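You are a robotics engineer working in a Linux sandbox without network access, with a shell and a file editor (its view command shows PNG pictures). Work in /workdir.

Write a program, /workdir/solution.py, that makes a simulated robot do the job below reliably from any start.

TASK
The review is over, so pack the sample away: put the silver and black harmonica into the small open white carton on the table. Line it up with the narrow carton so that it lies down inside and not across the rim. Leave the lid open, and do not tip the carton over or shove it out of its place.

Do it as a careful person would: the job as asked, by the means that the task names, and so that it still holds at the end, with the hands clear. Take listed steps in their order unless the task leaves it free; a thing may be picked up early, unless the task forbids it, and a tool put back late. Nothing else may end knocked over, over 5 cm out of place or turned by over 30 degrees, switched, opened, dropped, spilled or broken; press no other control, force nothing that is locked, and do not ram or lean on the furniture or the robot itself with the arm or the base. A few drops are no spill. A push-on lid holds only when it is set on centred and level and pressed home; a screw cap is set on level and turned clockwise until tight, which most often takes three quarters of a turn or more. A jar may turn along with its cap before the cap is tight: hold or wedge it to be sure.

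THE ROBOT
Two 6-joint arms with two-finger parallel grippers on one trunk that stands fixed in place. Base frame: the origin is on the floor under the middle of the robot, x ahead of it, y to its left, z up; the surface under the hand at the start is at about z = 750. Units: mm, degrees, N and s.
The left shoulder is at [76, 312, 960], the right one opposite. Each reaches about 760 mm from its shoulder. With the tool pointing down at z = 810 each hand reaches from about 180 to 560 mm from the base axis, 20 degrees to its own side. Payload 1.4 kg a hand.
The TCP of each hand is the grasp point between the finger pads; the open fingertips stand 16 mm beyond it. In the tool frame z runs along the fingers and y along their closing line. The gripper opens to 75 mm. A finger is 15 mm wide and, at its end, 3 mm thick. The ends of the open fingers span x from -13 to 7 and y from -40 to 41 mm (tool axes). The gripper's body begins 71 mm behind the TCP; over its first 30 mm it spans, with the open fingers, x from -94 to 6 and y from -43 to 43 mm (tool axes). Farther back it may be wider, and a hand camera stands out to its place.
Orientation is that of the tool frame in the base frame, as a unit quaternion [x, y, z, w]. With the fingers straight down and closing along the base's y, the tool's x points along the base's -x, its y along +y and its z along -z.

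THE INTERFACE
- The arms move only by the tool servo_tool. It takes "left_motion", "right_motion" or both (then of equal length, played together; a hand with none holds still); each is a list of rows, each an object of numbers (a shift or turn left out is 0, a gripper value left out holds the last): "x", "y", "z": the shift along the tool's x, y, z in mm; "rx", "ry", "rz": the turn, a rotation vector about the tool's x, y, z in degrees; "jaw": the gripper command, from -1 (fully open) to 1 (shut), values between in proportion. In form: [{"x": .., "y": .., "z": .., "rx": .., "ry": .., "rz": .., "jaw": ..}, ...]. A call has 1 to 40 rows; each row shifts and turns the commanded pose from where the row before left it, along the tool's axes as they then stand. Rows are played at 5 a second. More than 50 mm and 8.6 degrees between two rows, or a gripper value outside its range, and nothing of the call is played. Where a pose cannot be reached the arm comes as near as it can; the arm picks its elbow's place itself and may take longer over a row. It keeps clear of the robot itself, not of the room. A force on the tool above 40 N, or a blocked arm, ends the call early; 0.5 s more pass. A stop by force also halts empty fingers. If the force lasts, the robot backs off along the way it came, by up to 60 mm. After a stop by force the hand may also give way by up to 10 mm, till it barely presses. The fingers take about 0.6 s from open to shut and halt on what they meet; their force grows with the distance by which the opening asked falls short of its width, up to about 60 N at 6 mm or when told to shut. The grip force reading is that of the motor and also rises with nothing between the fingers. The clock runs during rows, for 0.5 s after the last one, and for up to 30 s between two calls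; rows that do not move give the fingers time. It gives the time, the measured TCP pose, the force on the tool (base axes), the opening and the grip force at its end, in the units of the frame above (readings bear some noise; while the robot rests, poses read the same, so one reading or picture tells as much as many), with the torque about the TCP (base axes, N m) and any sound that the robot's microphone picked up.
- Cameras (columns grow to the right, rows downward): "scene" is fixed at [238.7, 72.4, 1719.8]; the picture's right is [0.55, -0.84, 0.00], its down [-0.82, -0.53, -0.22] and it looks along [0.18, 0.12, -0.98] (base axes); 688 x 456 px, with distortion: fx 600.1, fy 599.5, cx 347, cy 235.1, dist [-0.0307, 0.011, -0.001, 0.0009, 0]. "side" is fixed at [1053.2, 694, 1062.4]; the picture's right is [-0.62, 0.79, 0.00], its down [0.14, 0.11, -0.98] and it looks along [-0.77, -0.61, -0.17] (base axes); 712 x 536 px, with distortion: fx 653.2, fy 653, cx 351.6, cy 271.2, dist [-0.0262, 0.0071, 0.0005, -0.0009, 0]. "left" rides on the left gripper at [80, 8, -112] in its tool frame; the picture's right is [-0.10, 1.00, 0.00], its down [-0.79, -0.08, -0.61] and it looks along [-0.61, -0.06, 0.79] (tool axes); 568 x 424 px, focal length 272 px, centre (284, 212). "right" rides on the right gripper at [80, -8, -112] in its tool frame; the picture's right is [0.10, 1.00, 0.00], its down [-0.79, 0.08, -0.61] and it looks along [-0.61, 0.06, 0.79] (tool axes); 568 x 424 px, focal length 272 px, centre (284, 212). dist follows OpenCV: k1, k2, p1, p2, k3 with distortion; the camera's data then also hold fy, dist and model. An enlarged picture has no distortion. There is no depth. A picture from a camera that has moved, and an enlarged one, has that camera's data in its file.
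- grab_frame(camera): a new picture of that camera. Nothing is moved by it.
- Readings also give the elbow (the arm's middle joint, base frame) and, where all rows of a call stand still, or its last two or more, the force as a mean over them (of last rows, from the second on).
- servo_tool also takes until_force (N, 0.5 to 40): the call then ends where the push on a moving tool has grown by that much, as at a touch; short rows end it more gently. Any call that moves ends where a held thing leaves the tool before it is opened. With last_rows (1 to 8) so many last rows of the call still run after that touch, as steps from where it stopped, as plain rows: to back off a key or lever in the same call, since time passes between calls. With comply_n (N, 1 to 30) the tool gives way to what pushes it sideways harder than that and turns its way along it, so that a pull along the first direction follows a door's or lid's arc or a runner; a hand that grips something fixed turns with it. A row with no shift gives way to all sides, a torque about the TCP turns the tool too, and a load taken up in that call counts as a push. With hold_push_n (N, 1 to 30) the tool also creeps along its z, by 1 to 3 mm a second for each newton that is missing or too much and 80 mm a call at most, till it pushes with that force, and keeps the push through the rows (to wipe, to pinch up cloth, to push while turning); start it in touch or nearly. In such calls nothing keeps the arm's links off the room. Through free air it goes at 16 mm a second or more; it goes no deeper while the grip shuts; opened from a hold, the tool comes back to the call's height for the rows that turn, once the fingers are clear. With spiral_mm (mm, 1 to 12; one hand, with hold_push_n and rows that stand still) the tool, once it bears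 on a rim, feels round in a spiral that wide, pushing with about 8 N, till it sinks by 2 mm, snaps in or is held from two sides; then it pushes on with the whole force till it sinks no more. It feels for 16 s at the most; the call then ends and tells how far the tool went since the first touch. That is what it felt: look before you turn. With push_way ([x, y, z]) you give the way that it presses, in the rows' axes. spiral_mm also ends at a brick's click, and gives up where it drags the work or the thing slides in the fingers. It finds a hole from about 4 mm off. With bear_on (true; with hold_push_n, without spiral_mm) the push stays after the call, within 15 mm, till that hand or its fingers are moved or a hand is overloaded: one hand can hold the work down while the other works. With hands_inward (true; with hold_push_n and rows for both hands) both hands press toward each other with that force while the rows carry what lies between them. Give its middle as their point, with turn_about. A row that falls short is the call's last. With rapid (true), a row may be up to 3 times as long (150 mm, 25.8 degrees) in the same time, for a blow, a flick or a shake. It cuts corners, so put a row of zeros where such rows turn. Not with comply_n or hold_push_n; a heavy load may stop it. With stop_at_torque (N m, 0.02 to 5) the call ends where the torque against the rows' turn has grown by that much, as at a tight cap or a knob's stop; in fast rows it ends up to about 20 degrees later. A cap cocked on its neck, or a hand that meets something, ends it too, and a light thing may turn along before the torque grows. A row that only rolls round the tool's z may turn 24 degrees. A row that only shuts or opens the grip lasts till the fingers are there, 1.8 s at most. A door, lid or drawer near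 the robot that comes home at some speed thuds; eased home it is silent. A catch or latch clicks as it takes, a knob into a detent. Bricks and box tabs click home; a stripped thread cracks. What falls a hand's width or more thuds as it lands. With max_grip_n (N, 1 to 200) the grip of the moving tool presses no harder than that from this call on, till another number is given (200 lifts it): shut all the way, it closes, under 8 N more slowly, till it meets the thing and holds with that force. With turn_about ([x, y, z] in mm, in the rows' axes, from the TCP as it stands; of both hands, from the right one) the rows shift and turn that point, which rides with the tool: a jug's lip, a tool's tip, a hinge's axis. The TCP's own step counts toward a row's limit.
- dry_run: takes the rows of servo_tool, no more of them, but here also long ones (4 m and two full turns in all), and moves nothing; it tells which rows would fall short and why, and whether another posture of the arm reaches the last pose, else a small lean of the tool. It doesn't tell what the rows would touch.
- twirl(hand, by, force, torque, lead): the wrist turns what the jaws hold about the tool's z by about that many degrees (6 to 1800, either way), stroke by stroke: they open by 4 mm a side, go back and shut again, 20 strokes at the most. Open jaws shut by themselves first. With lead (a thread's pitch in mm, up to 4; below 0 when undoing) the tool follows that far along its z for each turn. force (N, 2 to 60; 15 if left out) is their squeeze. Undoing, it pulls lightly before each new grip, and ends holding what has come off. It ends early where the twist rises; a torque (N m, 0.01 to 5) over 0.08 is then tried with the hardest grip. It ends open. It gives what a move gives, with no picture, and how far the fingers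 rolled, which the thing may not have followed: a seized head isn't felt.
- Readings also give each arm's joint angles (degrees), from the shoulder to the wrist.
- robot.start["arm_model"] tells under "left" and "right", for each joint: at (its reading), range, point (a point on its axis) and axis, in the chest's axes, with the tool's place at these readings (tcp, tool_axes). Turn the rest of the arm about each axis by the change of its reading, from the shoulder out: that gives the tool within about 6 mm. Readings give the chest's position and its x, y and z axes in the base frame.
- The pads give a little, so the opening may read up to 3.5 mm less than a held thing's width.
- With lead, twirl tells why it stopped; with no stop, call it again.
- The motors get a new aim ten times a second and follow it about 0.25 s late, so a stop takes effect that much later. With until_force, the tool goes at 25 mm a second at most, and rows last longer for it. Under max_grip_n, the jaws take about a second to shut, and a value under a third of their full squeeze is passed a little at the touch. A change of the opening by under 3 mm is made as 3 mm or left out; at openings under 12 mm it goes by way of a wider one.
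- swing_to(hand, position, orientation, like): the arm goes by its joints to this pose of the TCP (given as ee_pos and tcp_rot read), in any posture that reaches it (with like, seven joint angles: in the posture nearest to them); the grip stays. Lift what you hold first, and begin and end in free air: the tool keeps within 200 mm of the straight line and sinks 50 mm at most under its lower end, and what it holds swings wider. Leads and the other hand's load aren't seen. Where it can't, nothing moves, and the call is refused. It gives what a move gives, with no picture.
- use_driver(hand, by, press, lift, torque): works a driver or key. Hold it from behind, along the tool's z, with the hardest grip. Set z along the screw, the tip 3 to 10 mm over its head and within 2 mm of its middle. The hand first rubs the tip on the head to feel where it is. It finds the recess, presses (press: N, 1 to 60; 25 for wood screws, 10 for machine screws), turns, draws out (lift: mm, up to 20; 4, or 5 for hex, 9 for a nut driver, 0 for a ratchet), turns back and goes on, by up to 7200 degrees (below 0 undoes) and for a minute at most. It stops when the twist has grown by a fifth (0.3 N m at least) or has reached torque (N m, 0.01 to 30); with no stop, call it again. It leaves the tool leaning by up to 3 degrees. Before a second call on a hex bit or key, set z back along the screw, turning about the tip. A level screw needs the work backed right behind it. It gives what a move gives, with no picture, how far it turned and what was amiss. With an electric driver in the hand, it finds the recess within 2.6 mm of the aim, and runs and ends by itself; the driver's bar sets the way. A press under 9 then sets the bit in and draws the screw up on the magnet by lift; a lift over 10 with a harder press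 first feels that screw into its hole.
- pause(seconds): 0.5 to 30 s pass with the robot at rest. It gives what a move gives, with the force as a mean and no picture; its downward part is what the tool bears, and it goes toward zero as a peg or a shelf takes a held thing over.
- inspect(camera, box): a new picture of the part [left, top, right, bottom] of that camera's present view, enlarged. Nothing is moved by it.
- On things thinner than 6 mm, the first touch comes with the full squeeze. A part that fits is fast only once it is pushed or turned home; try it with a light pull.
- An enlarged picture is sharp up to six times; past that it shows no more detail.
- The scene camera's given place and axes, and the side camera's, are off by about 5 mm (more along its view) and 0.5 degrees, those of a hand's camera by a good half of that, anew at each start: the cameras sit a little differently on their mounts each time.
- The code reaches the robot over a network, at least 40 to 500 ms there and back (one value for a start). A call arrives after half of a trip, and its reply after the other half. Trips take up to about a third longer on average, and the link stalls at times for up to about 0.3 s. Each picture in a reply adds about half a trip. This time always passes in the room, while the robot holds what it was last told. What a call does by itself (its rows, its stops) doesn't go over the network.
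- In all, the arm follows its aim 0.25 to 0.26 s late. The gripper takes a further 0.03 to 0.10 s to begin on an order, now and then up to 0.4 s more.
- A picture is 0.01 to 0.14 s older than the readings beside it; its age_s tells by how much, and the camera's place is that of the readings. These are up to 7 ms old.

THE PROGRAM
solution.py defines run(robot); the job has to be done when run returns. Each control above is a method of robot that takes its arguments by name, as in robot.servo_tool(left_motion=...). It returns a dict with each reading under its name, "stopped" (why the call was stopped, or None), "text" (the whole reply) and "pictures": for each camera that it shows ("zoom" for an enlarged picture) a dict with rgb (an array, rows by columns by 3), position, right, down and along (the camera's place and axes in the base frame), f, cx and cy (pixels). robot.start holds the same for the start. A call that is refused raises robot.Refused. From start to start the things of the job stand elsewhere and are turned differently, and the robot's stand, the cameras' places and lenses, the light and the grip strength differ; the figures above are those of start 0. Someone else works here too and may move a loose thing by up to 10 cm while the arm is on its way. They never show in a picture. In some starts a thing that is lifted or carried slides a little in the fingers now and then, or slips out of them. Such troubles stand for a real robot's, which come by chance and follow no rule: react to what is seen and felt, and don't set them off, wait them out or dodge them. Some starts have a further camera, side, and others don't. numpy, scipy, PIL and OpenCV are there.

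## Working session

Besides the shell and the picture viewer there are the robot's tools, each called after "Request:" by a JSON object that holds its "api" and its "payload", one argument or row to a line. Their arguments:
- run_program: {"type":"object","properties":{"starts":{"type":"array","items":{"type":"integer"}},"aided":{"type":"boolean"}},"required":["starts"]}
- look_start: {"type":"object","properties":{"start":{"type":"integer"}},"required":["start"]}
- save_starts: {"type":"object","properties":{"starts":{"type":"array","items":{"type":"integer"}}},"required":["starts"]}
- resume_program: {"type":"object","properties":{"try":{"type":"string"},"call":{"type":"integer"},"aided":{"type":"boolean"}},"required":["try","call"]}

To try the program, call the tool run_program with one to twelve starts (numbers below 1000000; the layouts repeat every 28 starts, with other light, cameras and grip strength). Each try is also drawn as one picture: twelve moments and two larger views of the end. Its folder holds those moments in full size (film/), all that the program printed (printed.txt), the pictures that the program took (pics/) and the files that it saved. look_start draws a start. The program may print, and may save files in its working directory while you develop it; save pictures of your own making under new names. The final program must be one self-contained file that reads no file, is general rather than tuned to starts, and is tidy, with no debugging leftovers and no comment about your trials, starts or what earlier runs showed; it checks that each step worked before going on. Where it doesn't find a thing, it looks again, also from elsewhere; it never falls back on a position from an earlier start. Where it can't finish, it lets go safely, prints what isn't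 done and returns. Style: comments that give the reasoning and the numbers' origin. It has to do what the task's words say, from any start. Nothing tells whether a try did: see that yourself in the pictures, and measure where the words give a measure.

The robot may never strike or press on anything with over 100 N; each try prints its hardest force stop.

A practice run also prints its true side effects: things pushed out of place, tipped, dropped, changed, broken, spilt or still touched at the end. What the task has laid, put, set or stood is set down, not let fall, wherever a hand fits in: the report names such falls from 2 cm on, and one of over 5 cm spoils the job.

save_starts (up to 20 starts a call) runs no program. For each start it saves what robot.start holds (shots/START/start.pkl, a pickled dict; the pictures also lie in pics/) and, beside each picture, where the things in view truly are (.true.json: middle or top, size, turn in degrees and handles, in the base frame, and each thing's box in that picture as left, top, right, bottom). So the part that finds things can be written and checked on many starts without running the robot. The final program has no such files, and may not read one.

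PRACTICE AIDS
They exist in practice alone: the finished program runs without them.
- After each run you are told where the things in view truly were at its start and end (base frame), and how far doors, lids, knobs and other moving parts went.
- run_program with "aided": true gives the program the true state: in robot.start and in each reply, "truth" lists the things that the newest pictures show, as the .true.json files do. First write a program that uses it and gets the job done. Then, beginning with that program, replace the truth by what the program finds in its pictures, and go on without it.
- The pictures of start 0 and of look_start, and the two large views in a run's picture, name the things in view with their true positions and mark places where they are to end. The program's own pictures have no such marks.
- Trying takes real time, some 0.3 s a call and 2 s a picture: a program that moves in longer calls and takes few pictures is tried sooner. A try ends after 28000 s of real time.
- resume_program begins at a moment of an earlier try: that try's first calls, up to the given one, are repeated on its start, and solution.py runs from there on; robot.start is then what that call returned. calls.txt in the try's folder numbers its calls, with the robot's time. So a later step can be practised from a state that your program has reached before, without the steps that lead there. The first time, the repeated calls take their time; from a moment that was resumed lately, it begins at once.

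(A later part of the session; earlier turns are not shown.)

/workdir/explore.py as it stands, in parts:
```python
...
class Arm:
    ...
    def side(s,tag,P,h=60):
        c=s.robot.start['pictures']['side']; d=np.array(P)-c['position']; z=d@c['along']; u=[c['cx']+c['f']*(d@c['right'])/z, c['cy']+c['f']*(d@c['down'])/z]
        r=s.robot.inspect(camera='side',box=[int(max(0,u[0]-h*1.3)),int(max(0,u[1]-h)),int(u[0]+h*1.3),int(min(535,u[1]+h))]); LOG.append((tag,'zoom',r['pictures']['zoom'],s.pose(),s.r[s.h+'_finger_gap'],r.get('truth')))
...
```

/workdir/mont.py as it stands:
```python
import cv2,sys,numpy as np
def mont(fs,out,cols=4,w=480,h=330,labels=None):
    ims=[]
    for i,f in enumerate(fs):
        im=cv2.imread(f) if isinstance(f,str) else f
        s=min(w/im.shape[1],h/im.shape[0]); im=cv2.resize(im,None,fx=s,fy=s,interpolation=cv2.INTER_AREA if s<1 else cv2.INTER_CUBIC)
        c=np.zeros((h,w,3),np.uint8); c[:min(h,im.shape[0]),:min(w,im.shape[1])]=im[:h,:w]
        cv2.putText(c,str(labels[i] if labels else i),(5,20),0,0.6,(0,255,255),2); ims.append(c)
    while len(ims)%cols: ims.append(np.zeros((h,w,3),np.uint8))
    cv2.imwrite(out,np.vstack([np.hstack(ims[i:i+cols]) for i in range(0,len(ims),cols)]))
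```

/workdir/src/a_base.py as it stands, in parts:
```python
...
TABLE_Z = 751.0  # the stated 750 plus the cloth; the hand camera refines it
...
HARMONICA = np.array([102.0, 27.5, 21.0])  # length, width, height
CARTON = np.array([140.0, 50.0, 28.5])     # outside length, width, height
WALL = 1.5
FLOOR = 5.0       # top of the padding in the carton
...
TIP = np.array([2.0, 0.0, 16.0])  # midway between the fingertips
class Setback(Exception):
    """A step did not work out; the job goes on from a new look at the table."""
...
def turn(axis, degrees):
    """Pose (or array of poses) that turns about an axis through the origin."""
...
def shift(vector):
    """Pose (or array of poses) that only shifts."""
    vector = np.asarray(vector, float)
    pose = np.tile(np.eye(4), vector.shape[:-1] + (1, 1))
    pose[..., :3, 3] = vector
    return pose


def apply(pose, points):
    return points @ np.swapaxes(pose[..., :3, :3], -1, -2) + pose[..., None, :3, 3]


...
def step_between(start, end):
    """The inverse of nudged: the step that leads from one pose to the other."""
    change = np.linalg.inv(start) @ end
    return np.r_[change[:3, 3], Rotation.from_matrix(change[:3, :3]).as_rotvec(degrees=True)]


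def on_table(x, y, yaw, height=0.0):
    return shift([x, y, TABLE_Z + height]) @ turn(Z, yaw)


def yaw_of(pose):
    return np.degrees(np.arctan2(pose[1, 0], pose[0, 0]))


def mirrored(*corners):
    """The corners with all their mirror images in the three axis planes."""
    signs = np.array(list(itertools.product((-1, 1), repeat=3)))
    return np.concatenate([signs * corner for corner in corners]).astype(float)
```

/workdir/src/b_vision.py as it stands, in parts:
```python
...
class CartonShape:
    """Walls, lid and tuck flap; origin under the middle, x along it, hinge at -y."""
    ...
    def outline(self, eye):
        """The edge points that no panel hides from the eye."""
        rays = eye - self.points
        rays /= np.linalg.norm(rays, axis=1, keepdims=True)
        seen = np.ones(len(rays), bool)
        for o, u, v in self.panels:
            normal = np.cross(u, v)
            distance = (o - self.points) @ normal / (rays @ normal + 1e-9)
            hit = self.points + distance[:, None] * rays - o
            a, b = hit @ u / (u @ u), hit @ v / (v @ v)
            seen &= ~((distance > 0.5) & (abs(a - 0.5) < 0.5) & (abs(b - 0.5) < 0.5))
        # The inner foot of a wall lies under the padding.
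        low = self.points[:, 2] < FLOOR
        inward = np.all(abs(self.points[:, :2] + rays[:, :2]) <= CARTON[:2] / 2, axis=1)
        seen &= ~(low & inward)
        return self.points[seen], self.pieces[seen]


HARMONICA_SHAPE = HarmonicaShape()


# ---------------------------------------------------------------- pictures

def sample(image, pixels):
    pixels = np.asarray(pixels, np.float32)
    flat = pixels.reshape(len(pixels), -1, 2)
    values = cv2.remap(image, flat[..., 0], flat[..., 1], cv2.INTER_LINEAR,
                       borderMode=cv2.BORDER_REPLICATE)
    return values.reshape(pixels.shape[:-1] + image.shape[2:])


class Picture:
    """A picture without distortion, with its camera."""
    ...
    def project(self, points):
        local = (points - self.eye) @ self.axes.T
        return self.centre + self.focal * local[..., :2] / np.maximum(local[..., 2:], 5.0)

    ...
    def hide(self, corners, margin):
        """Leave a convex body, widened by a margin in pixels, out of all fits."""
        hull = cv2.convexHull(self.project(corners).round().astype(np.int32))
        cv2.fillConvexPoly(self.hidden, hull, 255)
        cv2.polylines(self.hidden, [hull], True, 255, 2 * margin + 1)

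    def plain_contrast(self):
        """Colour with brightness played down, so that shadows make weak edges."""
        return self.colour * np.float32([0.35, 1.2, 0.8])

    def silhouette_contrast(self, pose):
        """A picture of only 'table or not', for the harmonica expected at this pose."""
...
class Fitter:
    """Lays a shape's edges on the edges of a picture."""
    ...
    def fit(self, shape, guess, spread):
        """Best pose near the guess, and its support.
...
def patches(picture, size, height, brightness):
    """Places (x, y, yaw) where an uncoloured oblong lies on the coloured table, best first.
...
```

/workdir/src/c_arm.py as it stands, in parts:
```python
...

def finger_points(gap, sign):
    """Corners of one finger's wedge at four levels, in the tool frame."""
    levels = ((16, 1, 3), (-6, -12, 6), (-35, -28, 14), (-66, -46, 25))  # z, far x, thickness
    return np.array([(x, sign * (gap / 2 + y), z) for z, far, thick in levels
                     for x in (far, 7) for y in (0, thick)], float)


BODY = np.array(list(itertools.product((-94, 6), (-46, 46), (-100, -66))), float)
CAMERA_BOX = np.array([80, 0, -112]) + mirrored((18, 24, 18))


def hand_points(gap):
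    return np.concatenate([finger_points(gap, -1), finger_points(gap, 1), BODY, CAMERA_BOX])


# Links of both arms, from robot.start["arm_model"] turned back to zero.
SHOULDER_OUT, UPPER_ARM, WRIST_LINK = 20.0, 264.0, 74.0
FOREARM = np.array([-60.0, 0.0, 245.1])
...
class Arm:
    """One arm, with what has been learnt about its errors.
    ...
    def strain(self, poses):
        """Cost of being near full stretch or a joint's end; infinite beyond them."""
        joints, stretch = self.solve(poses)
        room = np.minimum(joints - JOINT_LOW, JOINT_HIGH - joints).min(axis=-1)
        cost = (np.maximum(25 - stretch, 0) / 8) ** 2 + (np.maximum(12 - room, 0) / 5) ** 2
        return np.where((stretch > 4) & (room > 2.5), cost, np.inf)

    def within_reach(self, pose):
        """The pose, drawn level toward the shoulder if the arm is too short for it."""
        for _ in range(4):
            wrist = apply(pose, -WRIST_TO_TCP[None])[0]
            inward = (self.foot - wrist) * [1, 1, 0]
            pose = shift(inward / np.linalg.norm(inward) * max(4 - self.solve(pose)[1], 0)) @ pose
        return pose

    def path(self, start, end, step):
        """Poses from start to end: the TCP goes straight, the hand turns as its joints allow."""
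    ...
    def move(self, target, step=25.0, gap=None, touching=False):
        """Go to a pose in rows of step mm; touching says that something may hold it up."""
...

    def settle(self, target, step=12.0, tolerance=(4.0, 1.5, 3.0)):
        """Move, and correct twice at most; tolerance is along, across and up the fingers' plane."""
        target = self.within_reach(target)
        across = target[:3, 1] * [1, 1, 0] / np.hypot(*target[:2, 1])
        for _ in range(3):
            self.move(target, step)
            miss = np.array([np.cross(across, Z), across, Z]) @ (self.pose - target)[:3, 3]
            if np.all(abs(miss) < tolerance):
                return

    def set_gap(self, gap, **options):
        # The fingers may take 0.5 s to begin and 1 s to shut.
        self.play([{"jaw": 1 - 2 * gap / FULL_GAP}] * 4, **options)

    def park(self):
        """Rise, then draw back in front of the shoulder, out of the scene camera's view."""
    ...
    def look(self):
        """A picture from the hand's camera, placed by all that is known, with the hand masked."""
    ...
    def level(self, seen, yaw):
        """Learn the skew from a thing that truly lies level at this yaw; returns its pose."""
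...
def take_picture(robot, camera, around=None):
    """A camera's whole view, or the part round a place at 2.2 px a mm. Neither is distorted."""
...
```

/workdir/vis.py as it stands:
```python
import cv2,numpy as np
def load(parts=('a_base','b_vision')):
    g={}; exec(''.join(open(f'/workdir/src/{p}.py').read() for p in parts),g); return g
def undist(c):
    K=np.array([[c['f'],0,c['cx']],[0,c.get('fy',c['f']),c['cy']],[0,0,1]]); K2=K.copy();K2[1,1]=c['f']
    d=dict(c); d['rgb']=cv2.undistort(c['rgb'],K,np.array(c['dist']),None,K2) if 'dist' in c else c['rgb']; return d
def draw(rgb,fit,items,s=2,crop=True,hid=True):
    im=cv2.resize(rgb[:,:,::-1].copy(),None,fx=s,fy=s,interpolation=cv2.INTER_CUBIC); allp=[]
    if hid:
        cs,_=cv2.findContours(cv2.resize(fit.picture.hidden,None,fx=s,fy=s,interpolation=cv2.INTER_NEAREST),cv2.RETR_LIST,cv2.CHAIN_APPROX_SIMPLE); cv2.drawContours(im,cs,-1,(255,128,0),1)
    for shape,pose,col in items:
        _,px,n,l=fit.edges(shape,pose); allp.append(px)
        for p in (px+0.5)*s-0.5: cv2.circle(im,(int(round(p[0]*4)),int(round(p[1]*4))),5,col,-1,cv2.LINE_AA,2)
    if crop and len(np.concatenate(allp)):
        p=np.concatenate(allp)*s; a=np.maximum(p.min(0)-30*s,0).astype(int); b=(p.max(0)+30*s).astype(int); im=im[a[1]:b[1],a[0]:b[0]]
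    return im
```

View /workdir/start0/pics/000_scene.png

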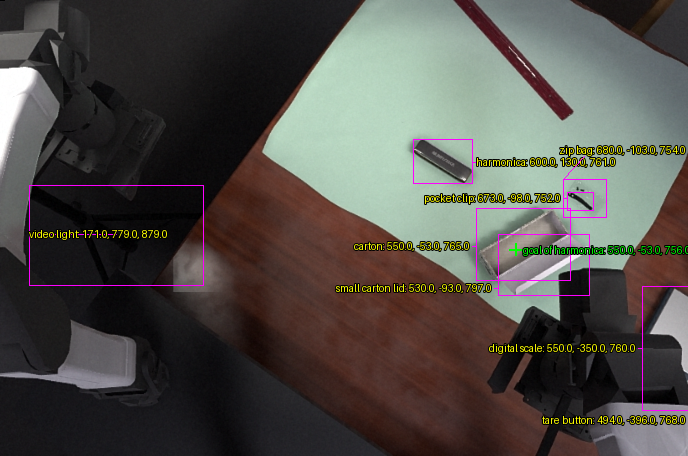

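View /workdir/start0/pics/000_side.png

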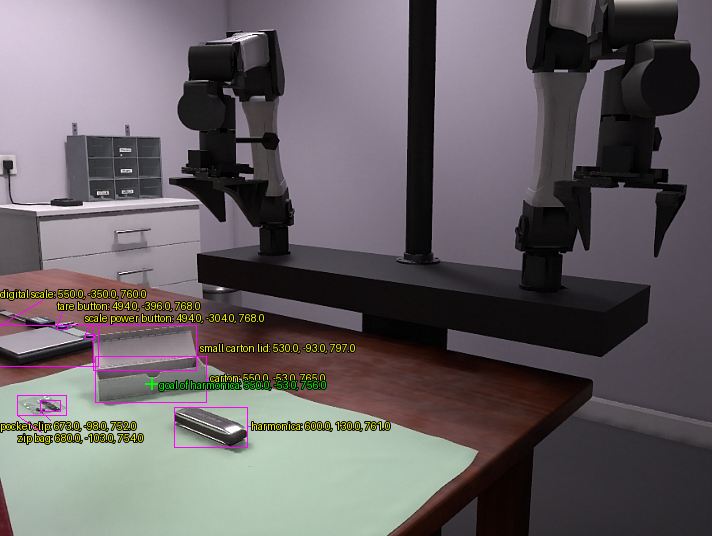

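```bash
cd /workdir; python3 t_hand.py; python3 - <<'E'
import pickle,numpy as np
np.set_printoptions(precision=1,suppress=True,linewidth=200)
for run in ('004_start0','004_start1'):
    for tag,cam,data,(p,R),gap,truth in pickle.load(open(f'runs/{run}/log.pkl','rb')):
        print(run,tag,cam,p,gap,[ (t['centre'],t.get('yaw'),t.get('tilt')) for t in (truth or []) if t['name']=='harmonica'])
print(truth)
E
```

```text
004_start0 h110 [12.1  5.5  0.2  1.6  1.2 -3.7] 0.93 0.4
004_start0 h60 [14.7  5.7  0.2  2.1  0.6 -4.5] 0.97 0.3
004_start0 h30 [15.1  5.2  1.5  1.9  0.7 -4.6] 0.96 0.3
004_start0 down [11.5  2.9  4.6  2.2  2.  -5.3] 0.95 0.3
004_start0 lift [ 0.1 -2.8  0.9  2.2  0.7  3.5] 0.49 0.3
004_start1 h110 [-0.5 -1.2 -3.2  0.4 -2.3  1.2] 0.83 0.3
004_start1 h60 [ 0.3  0.1 -3.   0.4 -2.4  1.2] 0.97 0.3
004_start1 h30 [-2.4  0.3 -1.8 -1.  -2.2  0.7] 0.98 0.4
004_start1 down [-4.9  1.2 -1.1 -3.1 -1.5  0.6] 0.93 0.3
004_start1 lift [0.4 1.6 2.3 2.8 0.5 0.1] 0.54 0.3
004_start0 parked scene [257.5 320.2 997.2] 74.9 [([600.0, 130.0, 761.0], -90.0, 0)]
004_start0 h110 left [581.4 190.5 866. ] 53.0 [([600.0, 130.0, 761.0], -90.0, 0)]
004_start0 h60 left [588.7 161.4 826.9] 53.0 [([600.0, 130.0, 761.0], -90.0, 0)]
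004_start0 h30 left [593.4 146.8 803.3] 53.0 [([600.0, 130.0, 761.0], -90.0, 0)]
004_start0 down left [604.1 129.6 773.2] 53.0 [([600.0, 130.0, 761.0], -90.0, 0)]
004_start0 down zoom [604.1 129.6 773.2] 53.0 [([600.0, 130.0, 761.0], -90.0, 0)]
004_start0 shut left [604.8 128.9 772.3] 27.6 [([602.0, 131.0, 763.0], -85.0, 7)]
004_start0 shut zoom [604.8 128.9 772.3] 27.6 [([602.0, 131.0, 763.0], -85.0, 7)]
004_start0 lift left [594.9 131.1 790.9] 27.6 [([591.0, 133.0, 780.0], -85.0, 5)]
004_start0 lift zoom [594.9 131.1 790.9] 27.6 [([591.0, 133.0, 780.0], -85.0, 5)]
004_start0 near left [501.   26.9 808.8] 27.6 [([504.0, 27.0, 797.0], -22.0, 7)]
004_start0 over left [536.3 -45.  822. ] 27.6 [([541.0, -43.0, 810.0], -22.0, 7)]
004_start0 over zoom [536.3 -45.  822. ] 27.6 [([541.0, -43.0, 810.0], -22.0, 7)]
004_start0 over2 left [532.9 -43.2 846.2] 27.6 [([536.0, -41.0, 833.0], -22.0, 8)]
004_start0 over2 scene [532.9 -43.2 846.2] 27.6 [([536.0, -41.0, 833.0], -22.0, 8)]
004_start1 parked scene [258.3 320.5 997.4] 75.1 [([650.0, 130.0, 761.0], -90.0, 0)]
004_start1 h110 left [621.9 199.9 852.9] 52.9 [([650.0, 130.0, 761.0], -90.0, 0)]
004_start1 h60 left [631.4 170.4 817.7] 52.9 [([650.0, 130.0, 761.0], -90.0, 0)]
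004_start1 h30 left [642.  151.3 798.6] 52.9 [([650.0, 130.0, 761.0], -90.0, 0)]
004_start1 down left [652.8 129.9 774.2] 52.9 [([650.0, 130.0, 761.0], -90.0, 0)]
004_start1 down zoom [652.8 129.9 774.2] 52.9 [([650.0, 130.0, 761.0], -90.0, 0)]
004_start1 shut left [655.7 128.2 772.7] 30.1 [([660.0, 128.0, 763.0], -90.0, 10)]
004_start1 shut zoom [655.7 128.2 772.7] 30.1 [([660.0, 128.0, 763.0], -90.0, 10)]
004_start1 lift left [642.6 130.9 790.5] 29.3 [([646.0, 131.0, 779.0], -90.0, 9)]
004_start1 lift zoom [642.6 130.9 790.5] 29.3 [([646.0, 131.0, 779.0], -90.0, 9)]
004_start1 near left [551.2  28.5 803.6] 29.3 [([548.0, 27.0, 793.0], -26.0, 10)]
004_start1 over left [585.  -42.2 819. ] 29.3 [([582.0, -45.0, 808.0], -26.0, 10)]
004_start1 over zoom [585.  -42.2 819. ] 29.3 [([582.0, -45.0, 808.0], -26.0, 10)]
004_start1 over2 left [582.1 -41.8 841.9] 29.3 [([579.0, -45.0, 830.0], -26.0, 10)]
004_start1 over2 scene [582.1 -41.8 841.9] 29.3 [([579.0, -45.0, 830.0], -26.0, 10)]
[{'name': 'harmonica', 'centre': [579.0, -45.0, 830.0], 'size': [102.0, 28.0, 21.0], 'yaw': -26.0, 'tilt': 10, 'foot_top_z': [816.0, 844.0]}, {'name': 'carton', 'centre': [600.0, -53.0, 765.0], 'size': [140.0, 50.0, 29.0], 'yaw': -26.0, 'tilt': 0, 'foot_top_z': [751.0, 779.0]}, {'name': 'small carton lid', 'centre': [580.0, -93.0, 797.0], 'handles': [[573.0, -108.0, 811.0]], 'moves': 'turns', 'axis': [0.9, -0.44, 0.0], 'pivot': [589.0, -75.0, 780.0], 'now': 140.0, 'shut_open': [0.0, 150.0]}, {'name': 'pocket clip', 'centre': [722.0, -98.0, 752.0], 'size': [48.0, 9.0, 2.0], 'yaw': -94.0, 'tilt': 0, 'foot_top_z': [751.0, 753.0]}, {'name': 'zip bag', 'centre': [730.0, -103.0, 753.0], 'corners': [[753.0, -73.0, 755.0], [715.0, -69.0, 752.0], [707.0, -131.0, 754.0], [747.0, -135.0, 755.0]], 'top_z': 757.0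, 'own_corners': [[715.0, -69.0, 752.0], [707.0, -131.0, 754.0], [747.0, -135.0, 755.0], [753.0, -73.0, 755.0]], 'lies_open': 1.0}, {'name': 'table cloth', 'centre': [770.0, 100.0, 750.0], 'corners': [[1042.0, -206.0, 751.0], [1045.0, 407.0, 751.0], [499.0, 394.0, 751.0], [489.0, -214.0, 751.0]], 'top_z': 754.0, 'own_corners': [[499.0, 394.0, 751.0], [489.0, -214.0, 751.0], [1042.0, -206.0, 751.0], [1045.0, 407.0, 751.0]], 'lies_open': 1.0}, {'name': 'scale power button', 'centre': [544.0, -304.0, 768.0], 'handles': [[544.0, -304.0, 771.0]], 'moves': 'slides', 'axis': [0.0, 0.0, -1.0], 'now': -0.0, 'shut_open': [0.0, 2.0]}, {'name': 'digital scale', 'centre': [600.0, -350.0, 760.0], 'size': [128.0, 150.0, 21.0], 'yaw': -90.0, 'tilt': 0, 'foot_top_z': [750.0, 771.0]}, {'name': 'tare button', 'centre': [544.0, -396.0, 768.0], 'handles': [[544.0, -396.0, 771.0]], 'moves': 'slides', 'axis': [0.0, 0.0, -1.0], 'now': -0.0, 'shut_open': [0.0, 2.0]}, {'name': 'steel parts dish', 'centre': [755.0, -350.0, 765.0], 'size': [110.0, 107.0, 30.0], 'yaw': -90.0, 'tilt': 0, 'foot_top_z': [750.0, 780.0]}, {'name': 'ruler', 'centre': [895.0, 140.0, 752.0], 'size': [311.0, 28.0, 3.0], 'yaw': -109.0, 'tilt': 0, 'foot_top_z': [751.0, 753.0]}, {'name': 'calliper slider', 'centre': [533.0, -494.0, 757.0], 'handles': [[535.0, -502.0, 764.0]], 'moves': 'slides', 'axis': [0.0, -1.0, 0.0], 'now': 12.0, 'shut_open': [0.0, 145.0]}, {'name': 'digital calliper', 'centre': [524.0, -551.0, 754.0], 'size': [230.0, 74.0, 8.0], 'yaw': -90.0, 'tilt': 0, 'foot_top_z': [750.0, 757.0]}]
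```

View /workdir/pics/m0.png

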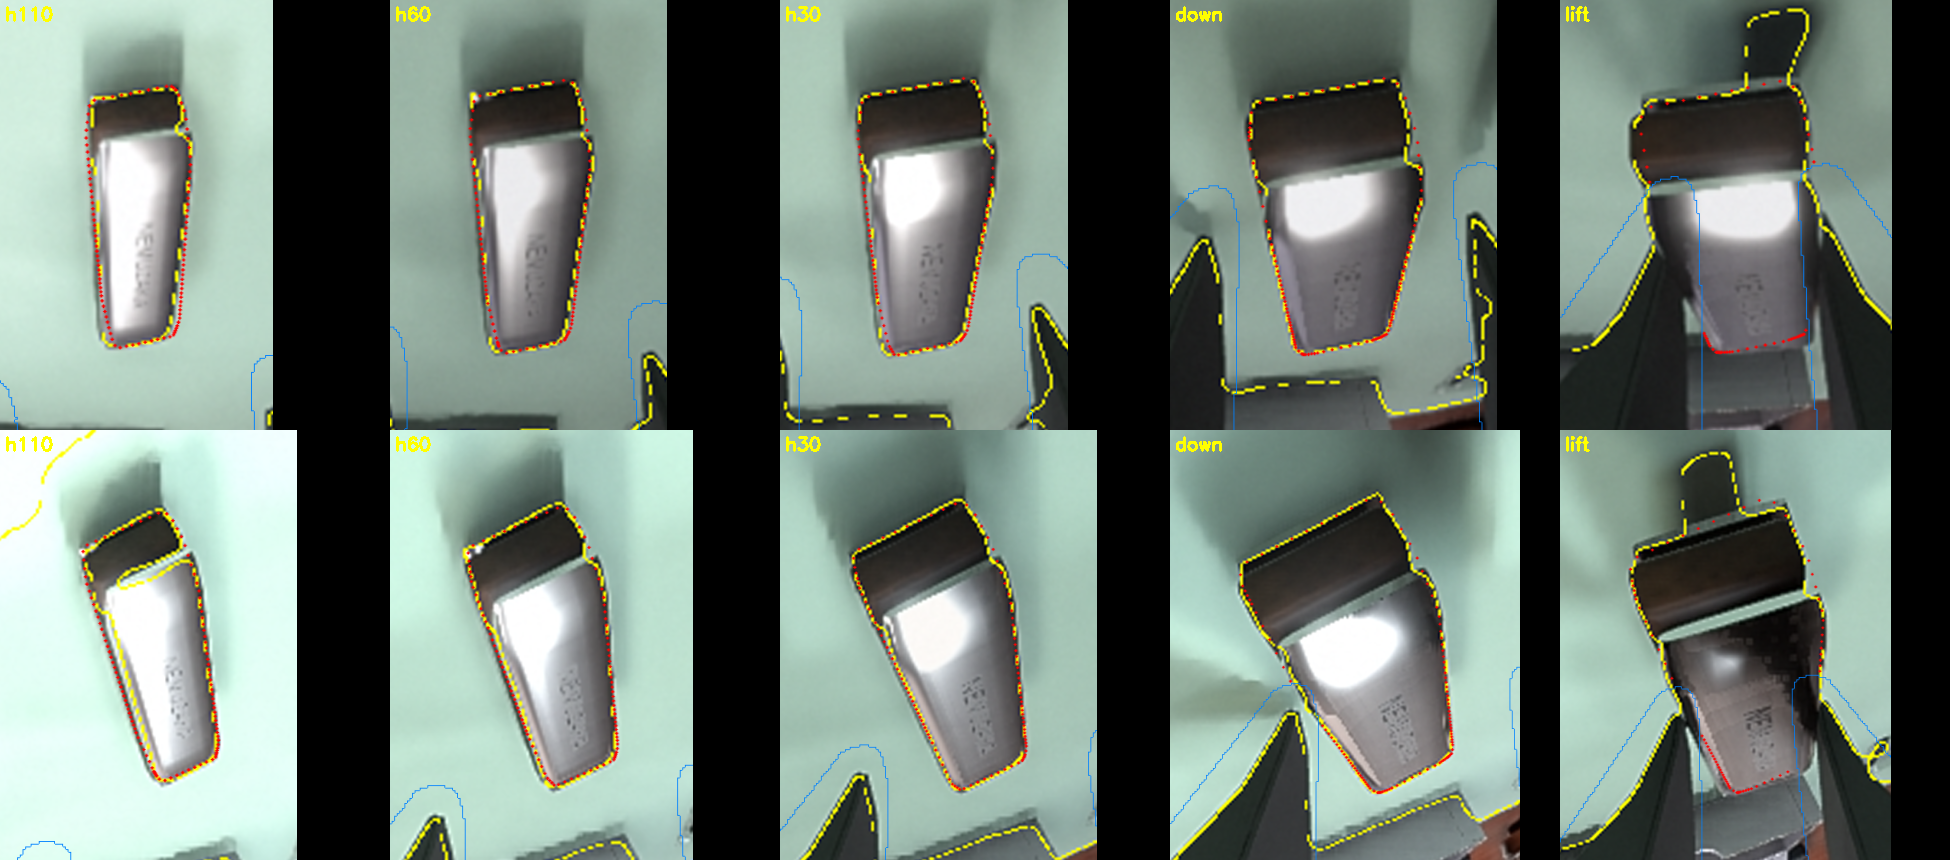

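```bash
cd /workdir; python3 - <<'E'
import re
s=open('src/c_arm.py').read()
a=s.index('def finger_points'); b=s.index('# Links of both arms')
s=s[:a]+'''def finger_points(gap, sign):
    """Points on the edges of one finger's wedge, in the tool frame."""
    z = np.arange(-66, 17, 82 / 14)
    far, thick = (np.interp(z, (-66, -35, -6, 16), sizes) for sizes in ((-46, -28, -12, 1), (25, 14, 6, 3)))
    return np.concatenate([np.column_stack(np.broadcast_arrays(x, sign * (gap / 2 + y), z))
                           for x in (far, 7) for y in (0, thick)])


BODY = np.array(list(itertools.product((-94, -44, 6), (-46, 0, 46), (-100, -66))), float)
CAMERA_BOX = np.array([80, 0, -112]) + mirrored((18, 24, 18))


def hand_points(gap):
    return np.concatenate([finger_points(gap, -1), finger_points(gap, 1), BODY, CAMERA_BOX])


'''+s[b:]
open('src/c_arm.py','w').write(s)
s=open('src/b_vision.py').read()
s=s.replace('''        return self.points[seen], self.pieces[seen]
''','''        return self.points[seen], self.pieces[seen]

    def clearances(self, points):
        """Least distance of a set of points from each panel; the last two are lid and flap."""
        gaps = []
        for o, u, v in self.panels:
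            offsets = points - o
            nearest = sum(np.clip(offsets @ side / (side @ side), 0, 1)[..., None] * side for side in (u, v))
            gaps.append(np.linalg.norm(offsets - nearest, axis=-1).min(axis=-1))
        return np.stack(gaps, -1)
''')
open('src/b_vision.py','w').write(s)
E
cat > src/d_job.py <<'E'


# ------------------------------------------------------- finding the things

# Uncertainty of a guess, as Fitter.fit takes it. A fixed camera is good to 0.5 degrees
# and takes heights from the table; a hand's camera is up to 6 degrees off.
FROM_AFAR = np.array([8, 8, 1, 0.5, 0.5, 5])
FIRST_LOOK = np.array([12, 12, 7, 4, 4, 4])
NEXT_LOOK = np.array([5, 4, 4, 2, 2, 2])

# Least share of its edges that a thing must show. Chance fits stay under these.
HARMONICA_SEEN, CARTON_SEEN = 0.6, 0.55


def harmonica_places(picture):
    """Rough poses of what may be the harmonica."""
    return [on_table(x, y, yaw, HARMONICA[2] / 2)
            for x, y, yaw in patches(picture, HARMONICA[:2], 14, (-1.8, -0.15))]


def carton_places(picture):
    """Rough poses of what may be the carton, in pairs: the lid may be on either side.

    Carton and open lid make one patch 88 mm wide, with its middle 18 mm toward the lid.
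    """
    return [[on_table(x, y, yaw + flip) @ shift(18 * Y) for flip in (0, 180)]
            for x, y, yaw in patches(picture, (CARTON[0], 88), 35, (-0.8, 0.4))]


def fit_harmonica(picture, guess, spread):
    return Fitter(picture, picture.silhouette_contrast(guess)).fit(HARMONICA_SHAPE, guess, spread)


def find_harmonica(view, close_up, spread):
    """The harmonica's pose on the table, or None."""
    for guess in harmonica_places(view):
        pose, support = fit_harmonica(close_up(guess), guess, spread)
        if support > HARMONICA_SEEN:
            return on_table(*pose[:2, 3], yaw_of(pose), HARMONICA[2] / 2)
    return None


def find_carton(view, close_up, spread):
    """The carton, and the harmonica's pose if that shows inside it; or None for either."""
    for guesses in carton_places(view):
        picture = close_up(guesses[0])
        fitter = Fitter(picture, picture.plain_contrast())
        fits = [(shape, *fitter.fit(shape, guess, spread))
                for guess in guesses for shape in map(CartonShape, (105, 125, 140))]
        shape, pose, support = max(fits, key=lambda fit: fit[2])
        if support > CARTON_SEEN:
            return Carton(on_table(*pose[:2, 3], yaw_of(pose)), shape), harmonica_inside(picture, pose)
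    return None, None


def harmonica_inside(picture, carton_pose):
    """The harmonica's pose in the carton's frame, if it shows there."""
    guess = carton_pose @ shift((FLOOR + HARMONICA[2] / 2) * Z)
    pose, support = Fitter(picture, picture.plain_contrast()).fit(HARMONICA_SHAPE, guess, [12, 6, 1, 2, 2, 4])
    # The empty carton has edges too, but its floor is as light as its lid.
    top = apply(pose, np.array([(x, y, 9.0) for x in range(-48, 49, 4) for y in (-7, 0, 7)]))
    floor = apply(carton_pose, np.array([(x, y, FLOOR) for x in range(-64, 65, 4) for y in range(-20, 21, 4)]))
    dark, light = (np.percentile(sample(picture.colour, picture.project(points))[:, 0], share)
                   for points, share in ((top, 30), (floor, 85)))
    if support > 0.5 and light - dark > 0.5:
        return np.linalg.inv(carton_pose) @ pose
    return None


def between_walls(pose, slack):
    """Whether a harmonica at this pose in the carton's frame is clear of the rim."""
    corners = apply(pose, HARMONICA_SHAPE.corners)
    return bool(np.all(abs(corners[:, :2]) < CARTON[:2] / 2 - WALL + slack))


class Carton:
    def __init__(self, pose, shape):
        self.pose, self.shape = pose, shape

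    def clearances(self, tools, points):
        """Distance from each panel of these points that ride on the tool."""
        return self.shape.clearances(apply(np.linalg.inv(self.pose) @ tools, points))


# ------------------------------------------------------------------ planning

OPEN = 46.0   # gap round the harmonica: 9 mm to spare on each side
CARRY = 42.0  # height of its underside on the way: 13 mm over the rim


def grid(*values):
    return [axis.ravel().astype(float) for axis in np.meshgrid(*values, indexing="ij")]


def grip_pose(along, pitch, roll, tips):
    """The tool in the harmonica's frame.

    The fingertips are along mm from its middle and tips mm over its underside. The fingers
    point ahead by pitch and aside by roll, which lets the short arm reach farther.
    """
    place = np.stack(np.broadcast_arrays(along, 0, tips - HARMONICA[2] / 2), -1)
    return shift(place) @ turn(X, roll) @ turn(Y, 180 - pitch) @ shift(-TIP)


def squared(held):
    """The grip for a harmonica held at this pose, without its slight cocking between the pads."""
    lengthwise = held[:3, 0]
    pitch = np.degrees(np.arctan2(lengthwise[2], -lengthwise[0]))
    along, _, height = apply(np.linalg.inv(held), TIP[None])[0]
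    return grip_pose(along, pitch, 0, height + HARMONICA[2] / 2)


def lowest(tools, points):
    """Height over the table of the lowest of these points that ride on the tool."""
    return apply(tools, points)[..., 2].min(axis=-1) - TABLE_Z


def plan_seat(arm, grip, carton):
    """Cost and pose, in the carton's frame, of the best way to set the harmonica in.

    Level and in the middle is best. For reach it may lie 10 of the spare 17 mm off the
    middle, or touch down with one end first.
    """
    along, flip, tilt, roll = grid((-10, -5, 0, 5, 10), (0, 180), (-9, -6, -3, 0, 3, 6, 9), (-5, 0, 5))
    height = FLOOR + HARMONICA[2] / 2 + HARMONICA[0] / 2 * abs(np.sin(np.radians(tilt)))
    seats = shift(np.column_stack([along, 0 * along, height])) @ turn(Z, flip) @ turn(X, roll) @ turn(Y, tilt)
    tools = carton.pose @ seats @ grip
    cost = (along / 7) ** 2 + (tilt / 3.5) ** 2 + (roll / 3) ** 2
    cost += np.maximum(arm.strain(tools), arm.strain(shift(CARRY * Z) @ tools))
    cost += (np.maximum(25 - lowest(tools, CAMERA_BOX), 0) / 8) ** 2
    best = np.argsort(cost)[:20]
    lid = carton.clearances(tools[best], hand_points(34))[:, -2:].min(axis=1)
    cost[best] += (np.maximum(10 - lid, 0) / 3) ** 2
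    best = best[cost[best].argmin()]
    return cost[best], seats[best]


def plan_grasp(arm, harmonica, carton):
    """Cost, the harmonica's pose with x the way the hand faces, and the tool in that frame."""
    options = []
    for along, pitch in itertools.product((-20, -10, 0, 10), range(0, 46, 5)):
        # The grip is surest in the middle. Less pitch leaves the camera more room.
        cost = (along / 10) ** 2 + (pitch / 40) ** 2 + plan_seat(arm, grip_pose(along, pitch, 0, 8), carton)[0]
        flip, roll = grid((0, 180), range(-27, 28, 3))
        # The lower of the open fingertips stays 3 mm over the cloth.
        tips = np.maximum(8, 3 + (OPEN / 2 + 1.5) * abs(np.sin(np.radians(roll))))
        poses, grasps = harmonica @ turn(Z, flip), grip_pose(along, pitch, roll, tips)
        tools = poses @ grasps
        cost = cost + (roll / 10) ** 2 + np.maximum(arm.strain(tools), arm.strain(shift(CARRY * Z) @ tools))
        cost += (np.maximum(20 - lowest(tools, CAMERA_BOX), 0) / 6) ** 2
        cost += (np.maximum(10 - carton.clearances(tools, hand_points(OPEN)).min(axis=1), 0) / 2) ** 2
        options += zip(cost, poses, grasps)
    return min(options, key=lambda option: option[0])


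# ------------------------------------------------------------------- the job

def flat(pose):
    """The pose with its tilt taken out."""
    return shift(pose[:3, 3]) @ turn(Z, yaw_of(pose))


class Job:
    def __init__(self, robot):
        self.robot = robot
        self.arms = [Arm(robot, name) for name in ("left", "right")]
        self.arm = self.arms[0]
        self.carton = None
        self.held = None    # the harmonica in the tool frame
        self.origin = None  # the tool's pose where the harmonica was picked up

    # Looking

    def views(self):
        """Views of the table, each with a way to get a close-up and its spread."""
        for camera in ("scene", "side"):
            if camera in self.robot.start["pictures"]:
                yield (take_picture(self.robot, camera),
                       lambda pose: take_picture(self.robot, camera, pose[:3, 3]), FROM_AFAR)
        for arm, turned in itertools.product(self.arms, (35, 5)):
            # From 250 mm up and turned inward, the wide hand camera sees half the table.
            inward = -np.sign(arm.foot[1]) * turned
            arm.move(shift(arm.foot + [0, 0, 10]) @ turn(Z, inward) @ shift(400 * X) @ turn(Y, 180), step=35)
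            picture = arm.look()
            arm.park()
            yield picture, lambda pose: picture, FIRST_LOOK

    def survey(self):
        """Find the carton, and return the harmonica's pose; None if it lies packed."""
        for arm in sorted(self.arms, key=lambda arm: arm is not self.arm):
            arm.park()
        carton = harmonica = None
        for view, close_up, spread in self.views():
            if carton is None:
                carton, inside = find_carton(view, close_up, spread)
                if inside is not None and between_walls(inside, slack=2.5):
                    return None
            if harmonica is None:
                harmonica = find_harmonica(view, close_up, spread)
            if carton is not None and harmonica is not None:
                self.carton = carton
                return harmonica
        raise Setback(f"the {'carton' if carton is None else 'harmonica'} is not to be seen")

    def see_harmonica(self, guess, spread):
        pose, support = fit_harmonica(self.arm.look(), guess, spread)
        if support < HARMONICA_SEEN:
            raise Setback("the harmonica is no longer where it was seen")
        return pose

    def see_carton(self, spread):
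        """Bring the carton's pose, and with it the hand's skew, up to date."""
        picture = self.arm.look()
        picture.hide(apply(self.arm.pose @ self.held, HARMONICA_SHAPE.corners), 8)
        pose, support = Fitter(picture, picture.plain_contrast()).fit(self.carton.shape, self.carton.pose, spread)
        if support < CARTON_SEEN:
            raise Setback("the carton is no longer where it was seen")
        self.carton.pose = self.arm.level(pose, yaw_of(self.carton.pose) if spread is NEXT_LOOK else yaw_of(pose))

    def holding(self):
        # The pads give by up to 3.5 mm; cocked between them, the harmonica is wider.
        return 17 < self.arm.gap < 35

    def see_load(self):
        """Bring the harmonica's pose in the hand up to date; it may have slid."""
        if not self.holding():
            raise Setback("the harmonica has left the fingers")
        tool = self.arm.pose
        pose, support = fit_harmonica(self.arm.look(), tool @ self.held, [6, 1.5, 3, 5, 6, 1.5])
        if support > 0.35:
            self.held = np.linalg.inv(tool) @ pose

    # Moving

    def pick(self, harmonica):
        plans = [(*plan_grasp(arm, harmonica, self.carton), arm) for arm in self.arms]
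        cost, harmonica, grasp, self.arm = min(plans, key=lambda plan: plan[0])
        if not np.isfinite(cost):
            raise Setback("neither arm reaches both the harmonica and the carton")
        arm = self.arm
        arm.move(harmonica @ grasp @ shift(-90 * Z), step=35, gap=OPEN)
        harmonica = self.see_harmonica(harmonica, FIRST_LOOK)
        arm.settle(shift(26 * Z) @ flat(harmonica) @ grasp)
        harmonica = self.see_harmonica(harmonica, NEXT_LOOK)
        for _ in range(3):
            arm.settle(flat(harmonica) @ grasp, step=8, touching=True)
            harmonica = self.see_harmonica(harmonica, NEXT_LOOK)
            tips, wanted = (apply(np.linalg.inv(flat(harmonica)) @ arm.pose, TIP[None])[0], apply(grasp, TIP[None])[0])
            if np.all(abs(tips - wanted) < (9, 4, 4)):
                break
        else:
            raise Setback("the fingers do not get down beside the harmonica")
        self.origin = arm.pose
        # Closing centres the harmonica and turns it into line, and rolls it half way to the pads.
        found = np.linalg.inv(arm.pose) @ harmonica
        square = np.linalg.inv(squared(found))
        self.held = square @ turn(X, step_between(square, found)[3] / 2)
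        arm.set_gap(0, max_grip_n=35)
        if not self.holding():
            raise Setback("the fingers did not close on the harmonica")
        arm.move(shift(CARRY * Z) @ arm.pose, step=12)
        self.see_load()

    def carry(self, target):
        """Move the load level, and higher only where the carton stands in the way."""
        arm = self.arm
        load = apply(self.held, np.array([(x, y, -10.5) for x in range(-51, 52, 6) for y in (-14, 14)]))
        points = np.concatenate([hand_points(arm.gap), load])
        for rise in (0, 15, 30, 50):
            start, end = shift(rise * Z) @ arm.pose, shift(rise * Z) @ target
            if np.all(self.carton.clearances(arm.path(start, end, 8), points) > (5, 5, 5, 5, 10, 10)):
                break
        if rise:
            arm.move(start, step=12)
            arm.move(end, step=18)
        arm.move(target, step=18)

    def plan_place(self):
        """The tool's pose, in the carton's frame, that seats the harmonica."""
        cost, seat = plan_seat(self.arm, squared(self.held), self.carton)
        if not np.isfinite(cost):
            raise Setback("the carton is out of reach with this grip")
        return seat @ squared(self.held)

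    def place(self):
        arm, carton = self.arm, self.carton
        # First from the open side and a little behind, where the load hides none of the carton.
        seated = self.plan_place()
        behind = -45 * np.sign(seated[1, 1])
        self.carry(carton.pose @ shift([behind, 65, CARRY - FLOOR]) @ seated)
        self.see_load()
        self.see_carton(FIRST_LOOK)
        seated = self.plan_place()
        self.carry(carton.pose @ shift((CARRY - FLOOR) * Z) @ seated)
        # Then down in two steps: to just over the rim, and 2 mm into the padding.
        for height in (CARTON[2] - FLOOR + 3, -2):
            self.see_carton(NEXT_LOOK)
            arm.settle(carton.pose @ shift(height * Z) @ seated, step=6, touching=True)
        self.see_carton(NEXT_LOOK)
        pose = np.linalg.inv(carton.pose) @ arm.pose @ self.held
        if not between_walls(pose, slack=2) or apply(pose, HARMONICA_SHAPE.corners)[:, 2].min() > FLOOR + 9:
            raise Setback("the harmonica does not go down into the carton")
        # The walls leave 3 mm beside each finger.
        self.release(max(arm.gap, HARMONICA[1]) + 5.5)

    def release(self, gap):
        self.arm.set_gap(gap)
        self.held = None
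        self.arm.move(shift(CARRY * Z) @ self.arm.pose, step=6)

    def let_go(self):
        """Set the harmonica, if it is still held, down where it came from."""
        arm = self.arm
        if self.held is not None and self.holding():
            arm.move(shift(max(self.origin[2, 3] + CARRY - arm.pose[2, 3], 0) * Z) @ arm.pose, step=8)
            self.carry(shift(CARRY * Z) @ self.origin)
            arm.settle(self.origin, step=6, touching=True)
            self.release(OPEN)
        self.held = None


def run(robot):
    job = Job(robot)
    trouble = None
    for _ in range(8):
        try:
            job.let_go()
            harmonica = job.survey()
            if harmonica is None:
                print("The harmonica lies in the carton.")
                return
            job.pick(harmonica)
            job.place()
        except (Setback, robot.Refused) as setback:
            trouble = setback
            print(f"Starting again: {setback}.")
    print(f"Not done: the harmonica is not in the carton ({trouble}).")
E
python3 - <<'E'
s=open('/workdir/src/c_arm.py').read()
s=s.replace("def settle(self, target, step=12.0, tolerance=(4.0, 1.5, 3.0)):","def settle(self, target, step=12.0, tolerance=(4.0, 1.5, 3.0), touching=False):")
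s=s.replace("            self.move(target, step)\n            miss","            self.move(target, step, touching=touching)\n            miss")
open('/workdir/src/c_arm.py','w').write(s)
E
cat > src/z_dev.py <<'E'


# ==== DEV ====
import pickle as _pk, time as _tm, sys as _sys, traceback as _tb
_LOG=open('log.txt','w'); _FITS=[]; _TRUTH=[None]; _N=[0]; _PICS=[]
np.set_printoptions(precision=1,suppress=True,linewidth=200)
def _log(*a): print(*a,file=_LOG,flush=True)
def _tr():
    if not _TRUTH[0]: return ''
    T={t['name']:t for t in _TRUTH[0]}
    return ' '.join(f"{n[0].upper()}{T[n]['centre']}y{T[n].get('yaw')}t{T[n].get('tilt')}" for n in('harmonica','carton') if n in T)
class _Robot:
    def __init__(s,r): s._r=r; s.start=r.start; s.Refused=r.Refused
    def __getattr__(s,n):
        f=getattr(s._r,n)
        def g(**k):
            r=f(**k); _N[0]+=1
            if r.get('truth'): _TRUTH[0]=r['truth']
            if r.get('stopped'): _log('  STOP',r['stopped'],r['text'][:300])
            return r
        return g
_pinit=Picture.__init__
def _pi(s,d): _pinit(s,d); s.data=d
Picture.__init__=_pi
_fit=Fitter.fit
def _f(s,shape,guess,spread):
    P,sup=_fit(s,shape,guess,spread); who=_sys._getframe(1).f_code.co_name
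    if who in('fit_harmonica','<listcomp>'): who=_sys._getframe(2).f_code.co_name
    _log(f'[{_N[0]}] fit{len(_FITS)} {who} {getattr(shape,"lid_angle","H")} sup {sup:.2f} at {P[:3,3]} yaw {yaw_of(P):.1f} d {step_between(guess,P)} {_tr()}')
    if not _PICS or _PICS[-1]['data'] is not s.picture.data:
        _PICS.append(dict(data=s.picture.data,eye=s.picture.eye,axes=s.picture.axes))
    _FITS.append(dict(who=who,pic=len(_PICS)-1,hidden=cv2.imencode('.png',s.picture.hidden)[1],lid=getattr(shape,'lid_angle',None),guess=guess,spread=spread,pose=P,sup=sup,truth=_TRUTH[0],tool=_JOB[0].arm.pose,gap=_JOB[0].arm.gap,held=_JOB[0].held))
    return P,sup
Fitter.fit=_f
_move=Arm.move
def _m(s,target,*a,**k):
    try: _move(s,target,*a,**k)
    finally:
        t=s.within_reach(target)
        _log(f'[{_N[0]}] t{s.reply["clock"]:.0f} {_sys._getframe(1).f_code.co_name} {s.name} to {target[:3,3]} short {np.linalg.norm((t-target)[:3,3]):.0f} miss {(s.pose-t)[:3,3]} rot {step_between(t,s.pose)[3:]} gap {s.gap} F {s.reply[s.name+"_contact_force"]} skew {Rotation.from_matrix(s.skew).as_rotvec(degrees=True)} cam {s.camera_error}')
Arm.move=_m
_pg=plan_grasp
def plan_grasp(arm,h,c,*a,**k):
    r=_pg(arm,h,c,*a,**k); g=r[2]
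    _log(f'plan {arm.name} cost {r[0]:.1f} yaw {yaw_of(r[1]):.0f} tips {apply(g,TIP[None])[0]} pitch {np.degrees(np.arcsin(g[0,2])):.0f} roll {np.degrees(np.arctan2(g[2,1],g[1,1])):.0f}')
    return r
_pp=Job.plan_place
def _p(s):
    r=_pp(s); g=squared(s.held); seat=r@np.linalg.inv(g)
    _log(f'seat {seat[:3,3]} rot {Rotation.from_matrix(seat[:3,:3]).as_rotvec(degrees=True)} tips {apply(g,TIP[None])[0]} pitch {np.degrees(np.arcsin(g[0,2])):.0f} cock {step_between(np.linalg.inv(g),s.held)}')
    return r
Job.plan_place=_p
_JOB=[None]; _ji=Job.__init__
def _j(s,r): _ji(s,r); _JOB[0]=s
Job.__init__=_j
_si=Setback.__init__
def _s(s,*a): Exception.__init__(s,*a); _log('SETBACK',*a)
Setback.__init__=_s
_run=run
def run(robot):
    try: _run(_Robot(robot))
    except Exception: _log(_tb.format_exc()); raise
    finally:
        for p in _PICS:
            p['data']=dict(p['data']); p['data']['rgb']=cv2.imencode('.png',p['data']['rgb'])[1]
        _pk.dump((_PICS,_FITS),open('fits.pkl','wb'))
E
cat > build.sh <<'E'
#!/bin/bash
cd /workdir; cat src/a_base.py src/b_vision.py src/c_arm.py src/d_job.py > solution.py
[ "$1" = dev ] && cat src/z_dev.py >> solution.py
python3 -m py_compile solution.py && wc -l solution.py
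E
chmod +x build.sh; ./build.sh dev
cat > t_plan.py <<'E'
import pickle,time,numpy as np
from vis import *
globals().update(load(('a_base','b_vision','c_arm','d_job')))
np.set_printoptions(precision=1,suppress=True,linewidth=200)
class R: pass
for s,(dx,dy) in ((0,(0,0)),(1,(50,0)),(3,(0,-50)),(11,(0,-100)),(12,(0,50)),(16,(50,50))):
    r=R(); r.start=pickle.load(open(f'shots/{s}/start.pkl','rb'))
    C=Carton(on_table(550+dx,-53+dy,-26),CartonShape(140)); H=on_table(600+dx,130+dy,-90,10.5)
    for n in('left','right'):
        t=time.time(); arm=Arm(r,n); c,h,g=plan_grasp(arm,H,C)
        sq=squared(np.linalg.inv(g)); cs,seat=plan_seat(arm,sq,C)
        print(s,n,f'cost {c:.1f} yaw {yaw_of(h):.0f} tips {apply(g,TIP[None])[0]} pitch {np.degrees(np.arcsin(g[0,2])):.0f} roll {np.degrees(np.arctan2(g[2,1],g[1,1])):.0f} | seat {cs:.1f}',seat[:3,3],Rotation.from_matrix(seat[:3,:3]).as_rotvec(degrees=True),C.clearances(C.pose@seat@sq,hand_points(34)),f'{time.time()-t:.1f}s')
E
python3 t_plan.py
```

```text
1058 solution.py
0 left cost 7.7 yaw -90 tips [ 0.   0.  -2.5] pitch 40 roll 9 | seat 5.9 [ 0.   0.  18.2] [0. 3. 0.] [ 2.6  2.6 43.1 69.3  3.2 13.1] 0.1s
0 right cost 18.6 yaw 90 tips [-10.    0.    3.6] pitch 40 roll -27 | seat 5.6 [ 0.   0.  18.2] [ 0. -3.  0.] [ 3.4  3.4 33.8 79.4  3.4 13.1] 0.2s
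1 left cost 13.2 yaw -90 tips [0.  0.  0.1] pitch 40 roll 18 | seat 6.6 [ 0.   0.  18.2] [ 0. -3.  0.] [ 2.6  2.6 39.3 69.3  2.7 11.1] 0.2s
1 right cost inf yaw -90 tips [-20.    0.    3.6] pitch 0 roll -27 | seat inf [-10.    0.   23.5] [-5.  -9.   0.4] [ 5.   3.7 33.2 90.4  5.2 29.7] 0.1s
3 left cost 9.4 yaw -90 tips [ 0.   0.  -2.5] pitch 40 roll 9 | seat 7.6 [ 0.   0.  15.5] [0. 0. 0.] [ 1.6  1.6 38.7 69.2  1.8 10.2] 0.1s
3 right cost 12.7 yaw 90 tips [0.  0.  2.5] pitch 40 roll -24 | seat 5.1 [ 0.   0.  18.2] [0. 3. 0.] [ 3.4  3.4 46.3 69.1  3.7 16.9] 0.1s
11 left cost 12.6 yaw -90 tips [-10.    0.   -2.4] pitch 40 roll 12 | seat 9.0 [-5.   0.  18.2] [-5.  -3.   0.1] [ 3.3  0.8 25.3 84.1  3.6 17.2] 0.2s
11 right cost 10.2 yaw 90 tips [0.  0.  0.1] pitch 40 roll -18 | seat 6.4 [ 0.   0.  15.5] [0. 0. 0.] [ 2.4  2.4 40.4 69.2  2.4 11.3] 0.2s
12 left cost 7.2 yaw -90 tips [ 0.   0.  -2.5] pitch 25 roll 9 | seat 6.0 [-5.   0.  15.5] [0. 0. 0.] [ 2.6  2.6 47.4 72.3  3.1 18.4] 0.1s
12 right cost inf yaw -90 tips [-20.    0.    3.6] pitch 0 roll -27 | seat inf [-10.    0.   23.5] [-5.  -9.   0.4] [ 5.   3.7 33.2 90.4  5.2 29.7] 0.1s
16 left cost 10.8 yaw -90 tips [0.  0.  0.1] pitch 35 roll 18 | seat 6.0 [-5.   0.  15.5] [0. 0. 0.] [ 2.6  2.6 40.8 74.2  3.  14.3] 0.1s
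16 right cost inf yaw -90 tips [-20.    0.    3.6] pitch 0 roll -27 | seat inf [-10.    0.   23.5] [-5.  -9.   0.4] [ 5.   3.7 33.2 90.4  5.2 29.7] 0.1s
```

```bash
cd /workdir; sed -i 's/lid = carton.clearances(tools\[best\], hand_points(34))\[:, -2:\].min(axis=1)/flap = carton.clearances(tools[best], hand_points(34))[:, -1]/; s/cost\[best\] += (np.maximum(10 - lid, 0) \/ 3) \*\* 2/cost[best] += (np.maximum(14 - flap, 0) \/ 3) ** 2/' src/d_job.py; python3 t_plan.py | cut -c1-150; ./build.sh dev
```

```text
0 left cost 1.8 yaw -90 tips [ 0.   0.  -2.5] pitch 35 roll 9 | seat 0.2 [ 0.   0.  15.5] [0. 0. 0.] [ 1.8  1.8 43.5 69.2  1.8 12.5] 0.2s
0 right cost 12.3 yaw 90 tips [-10.    0.    3.6] pitch 45 roll -27 | seat 0.5 [-5.   0.  15.5] [0. 0. 0.] [ 2.6  2.6 27.3 84.3  2.6 13.8] 0.1s
1 left cost 7.6 yaw -90 tips [0.  0.  0.1] pitch 40 roll 18 | seat 1.6 [ 0.   0.  18.2] [ 0. -3.  0.] [ 2.6  2.6 39.3 69.3  2.7 11.1] 0.1s
1 right cost inf yaw -90 tips [-20.    0.    3.6] pitch 0 roll -27 | seat inf [-10.    0.   23.5] [-5.  -9.   0.4] [ 5.   3.7 33.2 90.4  5.2 29.7] 0.1
3 left cost 3.6 yaw -90 tips [ 0.   0.  -2.5] pitch 40 roll 9 | seat 1.7 [ 0.   0.  15.5] [0. 0. 0.] [ 1.6  1.6 38.7 69.2  1.8 10.2] 0.1s
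3 right cost 7.6 yaw 90 tips [0.  0.  2.5] pitch 40 roll -24 | seat 0.2 [ 0.   0.  15.5] [0. 0. 0.] [ 2.6  2.6 41.9 69.2  2.6 12.7] 0.1s
11 left cost 5.0 yaw -90 tips [-10.    0.   -2.5] pitch 45 roll 9 | seat 0.8 [-5.   0.  15.5] [0. 0. 0.] [ 1.6  1.6 23.1 84.3  1.3 13.1] 0.1s
11 right cost 5.0 yaw 90 tips [0.  0.  0.1] pitch 35 roll -18 | seat 0.0 [ 0.   0.  15.5] [0. 0. 0.] [ 2.6  2.6 45.  69.2  3.  14.3] 0.1s
12 left cost 1.4 yaw -90 tips [ 0.   0.  -2.5] pitch 30 roll 9 | seat 0.0 [ 0.   0.  15.5] [0. 0. 0.] [ 2.6  2.6 47.9 69.   2.8 15.5] 0.1s
12 right cost inf yaw -90 tips [-20.    0.    3.6] pitch 0 roll -27 | seat inf [-10.    0.   23.5] [-5.  -9.   0.4] [ 5.   3.7 33.2 90.4  5.2 29.7] 0.
16 left cost 5.3 yaw -90 tips [0.  0.  0.1] pitch 35 roll 18 | seat 0.5 [-5.   0.  15.5] [0. 0. 0.] [ 2.6  2.6 40.8 74.2  3.  14.3] 0.1s
16 right cost inf yaw -90 tips [-20.    0.    3.6] pitch 0 roll -27 | seat inf [-10.    0.   23.5] [-5.  -9.   0.4] [ 5.   3.7 33.2 90.4  5.2 29.7] 0.
1058 solution.py
```

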